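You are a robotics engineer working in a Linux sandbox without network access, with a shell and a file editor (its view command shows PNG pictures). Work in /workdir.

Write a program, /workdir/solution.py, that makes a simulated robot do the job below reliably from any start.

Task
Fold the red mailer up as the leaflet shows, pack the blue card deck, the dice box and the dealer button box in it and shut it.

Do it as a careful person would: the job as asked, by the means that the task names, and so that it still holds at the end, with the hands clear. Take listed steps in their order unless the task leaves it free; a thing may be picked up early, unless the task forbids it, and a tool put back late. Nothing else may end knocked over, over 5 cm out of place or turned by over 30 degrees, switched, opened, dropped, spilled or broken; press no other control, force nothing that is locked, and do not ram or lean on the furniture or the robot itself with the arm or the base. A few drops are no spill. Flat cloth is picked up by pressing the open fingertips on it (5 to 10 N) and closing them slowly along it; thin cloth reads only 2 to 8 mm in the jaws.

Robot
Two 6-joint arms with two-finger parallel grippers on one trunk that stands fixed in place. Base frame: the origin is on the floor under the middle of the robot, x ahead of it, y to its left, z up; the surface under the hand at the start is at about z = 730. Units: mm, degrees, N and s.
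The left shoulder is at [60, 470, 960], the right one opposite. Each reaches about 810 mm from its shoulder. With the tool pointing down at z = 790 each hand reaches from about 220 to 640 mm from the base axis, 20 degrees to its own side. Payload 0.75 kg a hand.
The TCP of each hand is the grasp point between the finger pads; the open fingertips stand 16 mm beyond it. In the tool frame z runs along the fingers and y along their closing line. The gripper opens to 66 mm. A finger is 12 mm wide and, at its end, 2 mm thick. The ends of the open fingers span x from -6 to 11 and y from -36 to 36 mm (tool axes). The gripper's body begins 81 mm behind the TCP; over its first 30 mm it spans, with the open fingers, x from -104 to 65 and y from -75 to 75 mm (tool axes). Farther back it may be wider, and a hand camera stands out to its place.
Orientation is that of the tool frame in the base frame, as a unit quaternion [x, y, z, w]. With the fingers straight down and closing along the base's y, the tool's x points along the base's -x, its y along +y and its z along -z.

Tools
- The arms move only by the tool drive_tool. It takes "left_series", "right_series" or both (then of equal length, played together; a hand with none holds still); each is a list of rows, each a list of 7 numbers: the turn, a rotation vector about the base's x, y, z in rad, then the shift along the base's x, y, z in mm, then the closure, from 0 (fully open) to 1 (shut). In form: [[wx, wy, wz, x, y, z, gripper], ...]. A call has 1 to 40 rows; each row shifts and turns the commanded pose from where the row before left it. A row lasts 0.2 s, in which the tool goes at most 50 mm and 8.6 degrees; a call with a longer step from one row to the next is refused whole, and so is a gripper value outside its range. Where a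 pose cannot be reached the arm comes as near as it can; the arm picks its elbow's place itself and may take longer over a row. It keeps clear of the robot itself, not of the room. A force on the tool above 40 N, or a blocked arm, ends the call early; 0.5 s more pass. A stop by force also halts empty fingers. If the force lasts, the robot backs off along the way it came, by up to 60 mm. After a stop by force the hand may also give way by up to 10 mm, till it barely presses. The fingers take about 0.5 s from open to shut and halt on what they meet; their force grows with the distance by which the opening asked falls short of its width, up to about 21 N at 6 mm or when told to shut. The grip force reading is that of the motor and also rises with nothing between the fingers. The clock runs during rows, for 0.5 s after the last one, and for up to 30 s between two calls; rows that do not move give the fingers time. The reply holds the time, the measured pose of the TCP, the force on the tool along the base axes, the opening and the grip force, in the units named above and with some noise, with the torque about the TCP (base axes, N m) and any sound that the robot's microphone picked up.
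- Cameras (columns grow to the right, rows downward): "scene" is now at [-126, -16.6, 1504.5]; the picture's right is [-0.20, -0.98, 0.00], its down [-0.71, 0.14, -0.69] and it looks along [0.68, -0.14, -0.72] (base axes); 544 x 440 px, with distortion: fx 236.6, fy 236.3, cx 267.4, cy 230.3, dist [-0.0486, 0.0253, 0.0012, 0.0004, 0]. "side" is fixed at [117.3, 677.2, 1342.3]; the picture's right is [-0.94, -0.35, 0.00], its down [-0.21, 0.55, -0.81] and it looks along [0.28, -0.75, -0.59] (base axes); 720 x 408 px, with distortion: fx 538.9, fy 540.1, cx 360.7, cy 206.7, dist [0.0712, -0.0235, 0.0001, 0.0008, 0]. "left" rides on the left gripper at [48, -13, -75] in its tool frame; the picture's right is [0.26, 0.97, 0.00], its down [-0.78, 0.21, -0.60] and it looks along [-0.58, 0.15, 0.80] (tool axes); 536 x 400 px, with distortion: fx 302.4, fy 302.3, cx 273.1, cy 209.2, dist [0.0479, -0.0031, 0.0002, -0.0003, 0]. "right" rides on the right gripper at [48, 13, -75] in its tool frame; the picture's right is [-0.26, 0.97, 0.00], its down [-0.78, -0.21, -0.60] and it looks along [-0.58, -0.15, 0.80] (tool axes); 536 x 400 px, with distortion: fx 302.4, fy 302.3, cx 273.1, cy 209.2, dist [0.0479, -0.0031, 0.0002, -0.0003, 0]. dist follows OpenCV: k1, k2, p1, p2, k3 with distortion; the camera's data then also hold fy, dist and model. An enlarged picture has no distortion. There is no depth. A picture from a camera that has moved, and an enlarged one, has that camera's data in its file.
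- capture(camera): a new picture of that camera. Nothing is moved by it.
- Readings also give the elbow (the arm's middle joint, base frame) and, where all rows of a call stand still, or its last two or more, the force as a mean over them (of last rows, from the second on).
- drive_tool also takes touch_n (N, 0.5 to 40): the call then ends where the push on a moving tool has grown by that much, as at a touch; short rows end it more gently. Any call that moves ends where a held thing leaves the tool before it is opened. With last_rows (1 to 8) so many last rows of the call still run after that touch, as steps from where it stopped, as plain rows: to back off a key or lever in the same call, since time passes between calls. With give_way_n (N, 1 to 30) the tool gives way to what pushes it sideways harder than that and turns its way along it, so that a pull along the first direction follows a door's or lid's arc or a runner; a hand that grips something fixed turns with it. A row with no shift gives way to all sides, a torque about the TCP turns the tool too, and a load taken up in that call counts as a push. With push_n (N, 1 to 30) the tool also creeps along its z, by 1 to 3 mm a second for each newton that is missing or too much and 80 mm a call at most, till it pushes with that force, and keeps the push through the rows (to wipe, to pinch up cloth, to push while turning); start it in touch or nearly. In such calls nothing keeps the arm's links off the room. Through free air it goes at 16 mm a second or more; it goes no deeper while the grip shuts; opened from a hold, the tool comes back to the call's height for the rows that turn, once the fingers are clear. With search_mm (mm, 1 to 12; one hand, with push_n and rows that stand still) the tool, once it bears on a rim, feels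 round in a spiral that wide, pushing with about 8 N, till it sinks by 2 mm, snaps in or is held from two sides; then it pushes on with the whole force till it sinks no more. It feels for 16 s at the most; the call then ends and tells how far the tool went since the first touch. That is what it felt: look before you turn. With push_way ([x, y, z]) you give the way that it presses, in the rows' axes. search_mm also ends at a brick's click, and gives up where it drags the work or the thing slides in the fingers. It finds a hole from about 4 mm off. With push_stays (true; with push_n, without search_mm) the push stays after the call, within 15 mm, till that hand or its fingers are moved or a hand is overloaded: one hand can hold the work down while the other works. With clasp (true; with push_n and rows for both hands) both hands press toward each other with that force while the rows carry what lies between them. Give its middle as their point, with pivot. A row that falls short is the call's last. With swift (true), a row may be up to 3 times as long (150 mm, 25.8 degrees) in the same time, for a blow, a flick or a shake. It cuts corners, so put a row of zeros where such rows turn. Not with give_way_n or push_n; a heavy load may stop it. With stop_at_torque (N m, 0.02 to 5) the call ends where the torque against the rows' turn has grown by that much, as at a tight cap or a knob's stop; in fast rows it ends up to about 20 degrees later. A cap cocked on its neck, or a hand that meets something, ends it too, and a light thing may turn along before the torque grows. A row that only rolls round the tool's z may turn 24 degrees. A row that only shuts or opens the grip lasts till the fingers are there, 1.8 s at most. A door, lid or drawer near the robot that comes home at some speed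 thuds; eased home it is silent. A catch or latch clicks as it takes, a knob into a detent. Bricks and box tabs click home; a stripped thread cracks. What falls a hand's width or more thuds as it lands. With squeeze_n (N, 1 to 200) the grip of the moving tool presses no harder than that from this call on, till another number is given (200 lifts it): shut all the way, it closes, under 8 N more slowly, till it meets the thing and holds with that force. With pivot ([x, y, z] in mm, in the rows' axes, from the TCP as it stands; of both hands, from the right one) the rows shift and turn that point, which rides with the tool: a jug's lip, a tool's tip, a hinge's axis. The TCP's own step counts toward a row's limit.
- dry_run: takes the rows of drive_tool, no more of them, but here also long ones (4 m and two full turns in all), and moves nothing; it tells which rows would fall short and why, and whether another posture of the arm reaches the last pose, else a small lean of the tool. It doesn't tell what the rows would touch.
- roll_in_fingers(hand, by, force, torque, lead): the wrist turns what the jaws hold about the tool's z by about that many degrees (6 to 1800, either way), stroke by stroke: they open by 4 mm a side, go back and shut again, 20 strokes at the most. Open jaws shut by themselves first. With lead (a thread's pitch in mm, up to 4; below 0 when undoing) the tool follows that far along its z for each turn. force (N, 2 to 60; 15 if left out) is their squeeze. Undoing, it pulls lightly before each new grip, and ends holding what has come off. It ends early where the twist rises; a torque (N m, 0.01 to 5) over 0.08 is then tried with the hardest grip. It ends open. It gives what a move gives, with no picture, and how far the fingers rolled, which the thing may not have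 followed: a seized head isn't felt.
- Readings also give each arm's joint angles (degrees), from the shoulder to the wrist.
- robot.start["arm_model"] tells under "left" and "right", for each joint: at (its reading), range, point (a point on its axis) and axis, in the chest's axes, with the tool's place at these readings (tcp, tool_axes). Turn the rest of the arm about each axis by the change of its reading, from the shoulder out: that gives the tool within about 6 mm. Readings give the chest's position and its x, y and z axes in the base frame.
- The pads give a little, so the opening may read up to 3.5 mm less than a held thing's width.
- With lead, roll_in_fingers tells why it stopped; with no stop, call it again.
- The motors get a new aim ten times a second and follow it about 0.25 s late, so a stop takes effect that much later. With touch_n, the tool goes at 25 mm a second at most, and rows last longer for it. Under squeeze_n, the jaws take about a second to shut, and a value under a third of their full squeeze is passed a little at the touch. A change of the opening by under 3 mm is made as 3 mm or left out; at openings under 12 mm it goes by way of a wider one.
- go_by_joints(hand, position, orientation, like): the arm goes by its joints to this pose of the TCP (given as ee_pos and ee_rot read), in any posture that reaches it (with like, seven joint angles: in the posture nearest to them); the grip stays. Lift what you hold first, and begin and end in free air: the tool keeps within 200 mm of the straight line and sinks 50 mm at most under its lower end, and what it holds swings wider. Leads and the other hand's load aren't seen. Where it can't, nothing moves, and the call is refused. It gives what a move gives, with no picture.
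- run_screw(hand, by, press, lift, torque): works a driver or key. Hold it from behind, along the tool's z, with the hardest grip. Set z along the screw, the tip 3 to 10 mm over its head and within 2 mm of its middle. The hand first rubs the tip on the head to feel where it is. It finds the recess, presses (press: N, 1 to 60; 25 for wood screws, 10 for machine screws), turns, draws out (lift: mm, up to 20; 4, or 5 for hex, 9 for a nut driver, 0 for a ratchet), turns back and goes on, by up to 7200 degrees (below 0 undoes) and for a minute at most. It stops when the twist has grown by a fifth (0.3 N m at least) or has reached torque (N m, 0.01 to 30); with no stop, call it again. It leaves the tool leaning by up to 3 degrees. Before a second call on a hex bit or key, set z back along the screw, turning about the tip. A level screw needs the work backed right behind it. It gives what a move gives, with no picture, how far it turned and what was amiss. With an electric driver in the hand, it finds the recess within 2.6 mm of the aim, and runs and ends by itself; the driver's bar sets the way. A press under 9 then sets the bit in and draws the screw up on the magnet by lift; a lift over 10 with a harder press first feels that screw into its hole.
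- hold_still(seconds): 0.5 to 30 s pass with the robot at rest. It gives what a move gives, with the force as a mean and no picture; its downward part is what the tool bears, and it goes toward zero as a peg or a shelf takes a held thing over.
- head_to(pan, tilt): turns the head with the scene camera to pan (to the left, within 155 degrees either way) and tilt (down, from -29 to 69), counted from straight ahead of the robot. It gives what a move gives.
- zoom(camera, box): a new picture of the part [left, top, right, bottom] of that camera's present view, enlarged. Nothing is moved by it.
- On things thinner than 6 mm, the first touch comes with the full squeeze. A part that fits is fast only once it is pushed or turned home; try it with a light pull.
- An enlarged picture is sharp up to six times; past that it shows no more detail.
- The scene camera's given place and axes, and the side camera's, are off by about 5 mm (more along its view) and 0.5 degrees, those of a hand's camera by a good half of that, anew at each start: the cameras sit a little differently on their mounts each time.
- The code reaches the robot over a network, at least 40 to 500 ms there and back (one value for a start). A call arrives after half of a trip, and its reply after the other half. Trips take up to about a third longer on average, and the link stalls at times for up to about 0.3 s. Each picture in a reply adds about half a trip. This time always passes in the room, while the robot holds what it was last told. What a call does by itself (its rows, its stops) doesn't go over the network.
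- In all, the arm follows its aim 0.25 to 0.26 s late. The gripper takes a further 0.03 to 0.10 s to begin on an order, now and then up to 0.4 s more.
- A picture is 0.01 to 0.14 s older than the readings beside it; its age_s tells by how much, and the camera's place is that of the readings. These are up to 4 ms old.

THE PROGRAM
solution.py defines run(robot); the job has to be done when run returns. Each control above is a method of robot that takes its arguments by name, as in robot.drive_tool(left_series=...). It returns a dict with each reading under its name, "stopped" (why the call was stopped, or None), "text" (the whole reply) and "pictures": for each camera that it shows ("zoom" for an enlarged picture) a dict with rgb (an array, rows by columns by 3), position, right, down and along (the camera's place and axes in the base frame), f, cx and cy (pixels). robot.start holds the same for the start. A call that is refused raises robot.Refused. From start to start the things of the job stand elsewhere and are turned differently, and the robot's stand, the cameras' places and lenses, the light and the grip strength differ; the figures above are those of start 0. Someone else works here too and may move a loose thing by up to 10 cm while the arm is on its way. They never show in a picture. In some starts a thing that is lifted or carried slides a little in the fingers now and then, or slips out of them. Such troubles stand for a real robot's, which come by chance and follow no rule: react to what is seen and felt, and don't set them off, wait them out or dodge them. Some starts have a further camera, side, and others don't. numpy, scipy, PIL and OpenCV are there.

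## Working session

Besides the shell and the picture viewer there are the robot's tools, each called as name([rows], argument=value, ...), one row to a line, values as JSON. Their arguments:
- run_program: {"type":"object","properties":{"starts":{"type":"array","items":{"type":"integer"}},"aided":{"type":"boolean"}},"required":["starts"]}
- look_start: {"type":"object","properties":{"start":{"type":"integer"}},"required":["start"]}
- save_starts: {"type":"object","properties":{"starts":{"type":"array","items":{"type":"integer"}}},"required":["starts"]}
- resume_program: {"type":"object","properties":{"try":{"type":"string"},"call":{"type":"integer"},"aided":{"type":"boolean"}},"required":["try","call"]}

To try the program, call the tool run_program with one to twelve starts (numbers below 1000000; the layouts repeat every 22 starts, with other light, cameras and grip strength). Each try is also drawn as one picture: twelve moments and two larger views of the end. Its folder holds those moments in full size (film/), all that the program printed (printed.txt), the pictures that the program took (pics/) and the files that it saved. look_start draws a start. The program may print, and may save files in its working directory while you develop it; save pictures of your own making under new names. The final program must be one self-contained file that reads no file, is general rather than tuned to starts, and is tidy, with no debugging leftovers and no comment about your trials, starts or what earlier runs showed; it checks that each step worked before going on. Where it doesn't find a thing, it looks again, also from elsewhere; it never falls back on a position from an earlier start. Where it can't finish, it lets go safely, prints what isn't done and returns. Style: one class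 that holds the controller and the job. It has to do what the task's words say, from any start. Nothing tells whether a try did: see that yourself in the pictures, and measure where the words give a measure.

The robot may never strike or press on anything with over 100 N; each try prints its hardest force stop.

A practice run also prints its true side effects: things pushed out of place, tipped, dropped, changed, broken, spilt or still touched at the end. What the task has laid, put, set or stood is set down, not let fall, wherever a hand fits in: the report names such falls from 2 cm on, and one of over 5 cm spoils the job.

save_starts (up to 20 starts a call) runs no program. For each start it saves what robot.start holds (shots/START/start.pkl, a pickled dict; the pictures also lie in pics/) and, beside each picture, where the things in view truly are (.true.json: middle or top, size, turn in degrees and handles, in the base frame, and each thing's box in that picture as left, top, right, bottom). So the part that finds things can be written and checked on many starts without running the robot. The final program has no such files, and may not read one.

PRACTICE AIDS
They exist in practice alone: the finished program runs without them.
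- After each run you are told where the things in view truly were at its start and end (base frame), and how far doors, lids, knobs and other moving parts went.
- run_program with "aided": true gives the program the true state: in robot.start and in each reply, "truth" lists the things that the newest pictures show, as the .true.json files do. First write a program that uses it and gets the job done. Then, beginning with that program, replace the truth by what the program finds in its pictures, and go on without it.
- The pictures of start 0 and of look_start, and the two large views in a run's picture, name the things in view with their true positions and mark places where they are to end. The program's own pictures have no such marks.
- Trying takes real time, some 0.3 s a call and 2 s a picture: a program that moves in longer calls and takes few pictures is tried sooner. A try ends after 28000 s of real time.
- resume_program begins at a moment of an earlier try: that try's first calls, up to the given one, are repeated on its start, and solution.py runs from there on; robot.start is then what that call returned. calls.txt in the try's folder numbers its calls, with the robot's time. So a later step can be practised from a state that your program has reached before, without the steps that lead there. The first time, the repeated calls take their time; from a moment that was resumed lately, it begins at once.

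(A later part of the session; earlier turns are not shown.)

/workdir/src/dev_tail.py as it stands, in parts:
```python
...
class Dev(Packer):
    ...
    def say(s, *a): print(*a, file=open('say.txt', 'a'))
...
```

```bash
cd /workdir; cat > rs.sh <<'E'
#!/bin/bash
# rs.sh RUN [FIRSTCALL] : short report
awk -v f=${2:-0} '{n=$1; if($1=="!!")n=$2; if(n+0>=f || $1=="==" || $1=="FAILED" || /Error/) print}' runs/$1/say.txt | grep -v -e '^left \[' -e '^right \[' -e '^scene \[' -e found -e 'look hover' -e '^blank' -e '^  File' | sed -e 's/ look / /' -e 's/\[ */[/g' -e 's/  */ /g' -e 's/approached as far as the arm can//' | cut -c1-200
E
chmod +x rs.sh; ./rs.sh 052_start3 | head -70
```

```text
== 0 finding the mailer call 0 real 0
no sighting left 37
no sighting left 37
== 1 clearing the table call 37 real 56
== 2 turning the blank call 74 real 106
 75 t138 turn_blank [0.99] [265.2 -157.2 -18.2] err [4.2 -6.2 -0.2] 
 !! 79 slide 899 ['stopped in row 4 (right hand): the force on the tool passed its limit at 40 N (the readings are from after the stop); the commanded pose is now the measured one']
 84 t157 turn_blank [0.99] [268.5 -146.4 -15.8] err [4.5 -5.4 0.2] 
 94 t181 turn_blank [0.98] [328.8 -14.4 33.7] err [3.8 -5.4 -0.3] 
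 102 t199 turn_blank [0.96] [362.1 6.7 81.3] err [4.1 -5.3 0.3] 
 110 t214 turn_blank [0.96] [349.8 -14.8 88.8] err [3.8 -4.8 -0.2] 
== 3 the front wall call 110 real 160
 111 t214 fold_front [0.94] [349.6 -14.9 88.9] err [3.6 -4.9 -0.1] B=1 LFE=-5(-5)
 124 t243 crease_flap [0.97] [349.3 -15.3 88.5] err [2.3 -5.3 -0.5] F=3(+3) B=1 LFE=-5(-5) RO=1
 133 t263 crease_flap [0.97] [349.5 -15.8 88.5] err [2.5 -4.8 -0.5] F=3(+3) B=1 LFE=-5(-5) RO=1
 140 t281 crease_flap [0.96] [350. -15.9 88.3] err [3. -4.9 -0.7] F=3(+3) B=1 LFE=-5(-5) RO=1
 149 t301 crease_flap [0.91] [350.5 -16.4 88.2] err [2.5 -5.4 0.2] F=11 B=1 LFE=-5(-5) RO=1
 154 t311 fold_front [0.94] [351. -16.6 88.3] err [3. -5.6 0.3] F=11 B=2 LW=1
 175 t353 fold_front [0.94] [351.8 -17.2 88. ] err [2.8 -5.2 0. ] F=81 B=1 LID=-1 LFE=-27 LW=1 RFE=-25
== 4 the back wall call 175 real 239
 176 t353 fold_back [0.93] [351.9 -17.3 88. ] err [2.9 -5.3 0. ] F=81 B=1 LID=-1 LFE=-27 LW=1 RFE=-25
 189 t390 crease_flap [0.96] [352.5 -21.3 86.1] err [2.5 -4.3 0.1] F=49 B=1 TK=-2 LFE=-3(+3) LW=1 RFE=-25(-19)
 196 t410 crease_flap [0.96] [353.1 -22. 85.7] err [3.1 -5. -0.3] F=48 B=1 LFE=-3(+3) LW=1 RFE=-25(-19)
 203 t429 crease_flap [0.94] [353.9 -22.6 85.3] err [2.9 -4.6 -0.7] F=49 B=1 TK=24 LFE=-3 LW=1 RFE=-25(-19)
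 210 t448 fold_back [0.88] [354.3 -21.4 85.1] err [3.3 -3.4 -0.9] F=46(-4) B=34 TK=27 LFE=-3(+3) LW=1 RFE=-25(-19)
 221 t478 fold_back [0.86] [356. -22.3 85.4] err [5. -5.3 -0.6] F=66 B=69 LID=-10 TK=26 LFE=-13 LBE=-8 RFE=-14 RBE=-9
== 5 turning the mailer back call 221 real 320
 222 t478 square_up [0.86] [356.1 -22.1 85.4] err [5.1 -5.1 -0.6] F=66 B=69 LID=-10 TK=27 LFE=-13 LBE=-8 RFE=-14 RBE=-9
 232 t502 square_up [0.96] [359.1 1.6 0.9] err [5.1 -5.4 -0.1] F=81 B=67 LID=-10 TK=26 LFE=-15 LBE=-9 RFE=-16 RBE=-8
== 6 the ears call 232 real 332
 233 t502 fold_ears [0.96] [359. 1.8 0.8] err [5. -5.2 -0.2] F=81 B=68 LID=-11 TK=27 LFE=-15 LBE=-9 RFE=-16 RBE=-9
 250 t554 fold_ears [0.96] [359. 2.4 0.8] err [5. -4.6 -0.2] F=71 B=55 LID=-4 TK=21 LFE=86 LBE=84 RFE=-15 RBE=-8
 267 t607 fold_ears [0.96] [359. 2.4 0.8] err [5. -4.6 -0.2] F=69 B=55 LID=-4 TK=21 LFE=86 LBE=84(+3) RFE=84 RBE=83
== 7 the right wall call 267 real 396
 268 t607 roll_side [0.96] [359.1 2.3 0.9] err [5.1 -4.7 -0.1] F=69 B=55 LID=-5 TK=22 LFE=85 LBE=84(+3) RFE=85 RBE=83
 284 t656 crease_flap [0.95] [359.4 2.1 0.9] err [5.4 -4.9 -0.1] F=81 B=55 LID=-4(+6) TK=21 LFE=85 LBE=81 RFE=85 RBE=83 RI=10
 292 t678 roll_side [0.94] [359.2 2.1 0.9] err [5.2 -4.9 -0.1] F=81 B=55 LID=-5(+5) TK=22 LFE=85 LBE=84 RFE=85 RBE=83 RO=36 RT=6(+5) RI=15
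 297 t691 roll_side [0.98] [356.4 3.5 1.9] err [4.4 -4.5 -0.1] F=81 B=86 LID=-5 TK=26 LFE=85 LBE=82 RFE=84 RBE=82 RO=33 RT=6(+4) RI=14
 !! 319 latch_side 1269 ['heard: click, click']
 324 t756 roll_side [0.96] [354.2 1. 1.8] err [5.2 -5. -0.2] F=88 B=87 LID=-7 TK=26 LFE=85 LBE=82 RFE=90 RBE=90 RO=90 RT=87 RI=93
== 8 the left wall call 324 real 489
 325 t756 roll_side [0.95] [354.2 1. 1.9] err [5.2 -5. -0.1] F=88 B=87 LID=-7 TK=26 LFE=85 LBE=82 RFE=90 RBE=90 RO=90 RT=87 RI=93
 337 t793 crease_flap [0.98] [355.9 -1.2 1.7] err [4.9 -5.2 -0.3] F=88 B=87 LID=-7 TK=25 LFE=85 LBE=82 LT=4 LI=7 RFE=90 RBE=90 RO=92 RT=87 RI=93
 344 t808 roll_side [0.92] [355.8 -1.1 1.8] err [4.8 -5.1 -0.2] F=88 B=87 LID=-7 TK=25 LFE=86 LBE=85 LO=37 LT=7 LI=14(+6) RFE=90 RBE=90 RO=92 RT=87 RI=93
 !! 354 latch_side 1264 ['heard: click, click']
 364 t853 roll_side [0.95] [356.1 -2.6 1.6] err [5.1 -4.6 -0.4] F=89 B=88 LID=-7 TK=26 LFE=90 LBE=90 LO=90 LT=87(-7) LI=93(+8) RFE=90 RBE=90 RO=90 RT=87(+3) RI=93
== 9 packing the blue card deck call 364 real 566
 365 t853 pack [0.95] [356.1 -2.6 1.6] err [5.1 -4.6 -0.4] F=89 B=89 LID=-8 TK=26 LFE=90 LBE=90 LO=90 LT=87(-7) LI=93(+8) RFE=90 RBE=90 RO=90 RT=87(+3) RI=93
 377 t869 pack [0.94] [356. -2.6 1.7] err [5. -4.6 -0.3] F=89 B=89 LID=-8 TK=26 LFE=90 LBE=90 LO=90 LT=87(-7) LI=93(+8) RFE=90 RBE=90 RO=90 RT=87 RI=93
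 383 t884 pack [0.91] [356.2 -2.8 1.7] err [5.2 -4.8 -0.3] F=89 B=89 LID=-8 TK=26 LFE=90 LBE=90 LO=90 LT=87(-7) LI=93(+8) RFE=90 RBE=90 RO=90 RT=87(+3) RI=93
== 10 packing the dice box call 384 real 586
 385 t884 pack [0.92] [356.1 -2.9 1.6] err [5.1 -4.9 -0.4] F=89 B=88 LID=-7 TK=26 LFE=90 LBE=90 LO=90 LT=87(-7) LI=93(+8) RFE=90 RBE=90 RO=90 RT=87(+3) RI=93
 399 t902 pack [0.91] [356.3 -2.9 1.6] err [5.3 -4.9 -0.4] F=89 B=89 LID=-8 TK=26 LFE=90 LBE=90 LO=90 LT=87 LI=93(+8) RFE=90 RBE=90 RO=90 RT=87(+3) RI=93
 406 t918 pack [0.9] [356.5 -2.4 1.6] err [4.5 -4.4 -0.4] F=89 B=88 LID=-7 TK=26 LFE=90 LBE=90 LO=90 LT=87(-7) LI=93(+8) RFE=90 RBE=90 RO=90 RT=87(+3) RI=93
== 11 packing the dealer button box call 407 real 606
 408 t918 pack [0.9] [356.6 -2.3 1.6] err [4.6 -4.3 -0.4] F=89 B=89 LID=-8 TK=26 LFE=90 LBE=90 LO=90 LT=87(-7) LI=93(+8) RFE=90 RBE=90 RO=90 RT=87(+3) RI=93
 427 t942 pack [0.9] [356.6 -2.2 1.7] err [4.6 -4.2 -0.3] F=89 B=88 LID=-7 TK=26 LFE=90 LBE=90 LO=90 LT=87 LI=93(+8) RFE=90 RBE=90 RO=90 RT=87(+3) RI=93
 436 t961 pack [0.91] [356.6 -2.3 1.6] err [4.6 -4.3 -0.4] F=89 B=89 LID=-8 TK=26 LFE=90 LBE=90 LO=90 LT=87 LI=93 RFE=90 RBE=90 RO=90 RT=87(+3) RI=93
== 12 the wings and the tuck flap call 437 real 632
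 438 t961 fold_flaps [0.9] [356.6 -2.3 1.6] err [4.6 -4.3 -0.4] F=89 B=89 LID=-8 TK=26 LFE=90 LBE=90 LO=90 LT=87(-7) LI=93 RFE=90 RBE=90 RO=90 RT=87(+3) RI=93
 450 t996 fold_flaps [0.89] [361.2 -2.3 2.1] err [4.2 -5.3 0.1] F=90 B=89 LID=-6 TK=58 LFE=90 LBE=90 LO=90 LT=87(-7) LI=93(+8) RFE=90 RBE=90 RO=90 RT=87(+3) RI=93
 458 t1029 fold_flaps [0.81] [361.7 -2.2 2. ] err [4.7 -5.2 -0. ] F=90 B=90 LID=-9 TK=58 LFE=90 LBE=90 LO=90 LT=87(-7) LI=93(+7) RFE=90 RBE=90 RW=93 RO=90 RT=88(+4) RI=95
 470 t1072 fold_flaps [0.82] [361.6 -1.4 2. ] err [4.6 -4.4 0. ] F=90 B=91 LID=-11 TK=57 LFE=90 LBE=90 LW=93 LO=90 LT=89(-4) LI=97(+11) RFE=90 RBE=90 RW=92 RO=90 RT=90(+6) RI=97
== 13 shutting the lid call 470 real 716
 471 t1072 shut_lid [0.79] [361.7 -1.4 2. ] err [4.7 -4.4 0. ] F=90 B=90 LID=-11 TK=57 LFE=90 LBE=90 LW=93 LO=90 LT=95 LI=103(+17) RFE=90 RBE=90 RW=93 RO=90 RT=94(+11) RI=101(+6)
 487 t1107 shut_lid [0.0, 0.0, 0.67, 0.63] [364.2 -2.4 2.4] err [5.2 -5.4 0.4] F=90 B=92 LID=48(-6) TK=70(+14) LFE=90 LBE=90 LW=172 LO=90 LT=92 LI=101(+15) RFE=90 RBE=90 RW=91 RO=90 RT=94 RI=101
 501 t1147 shut_lid [0.52, 0.61] [375.1 3.4 5.8] err [4.1 -5.6 -0.2] F=92 B=91 LID=91 TK=90 LFE=90 LBE=90 LW=95(-8) LO=90 LT=91 LI=100(+14) RFE=90 RBE=90 RW=95(+3) RO=90 RT=94(+11) RI=101(+5)
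== END call 501 real 777
```

```bash
cd /workdir && ls && wc -l src/*.py
```

```text
ba.py
core.py
dev.py
kin.py
lg.py
mk.py
mock.py
mont.py
off.py
old
pics
rs.sh
runs
shots
solution.py
src
start0
sub.py
vis0.py
  434 src/a_head.py
  167 src/b_motion.py
  199 src/c_see.py
  149 src/d_job.py
   81 src/dev_tail.py
  206 src/e_fold.py
  302 src/f_walls.py
   49 src/z_end.py
 1587 total
```

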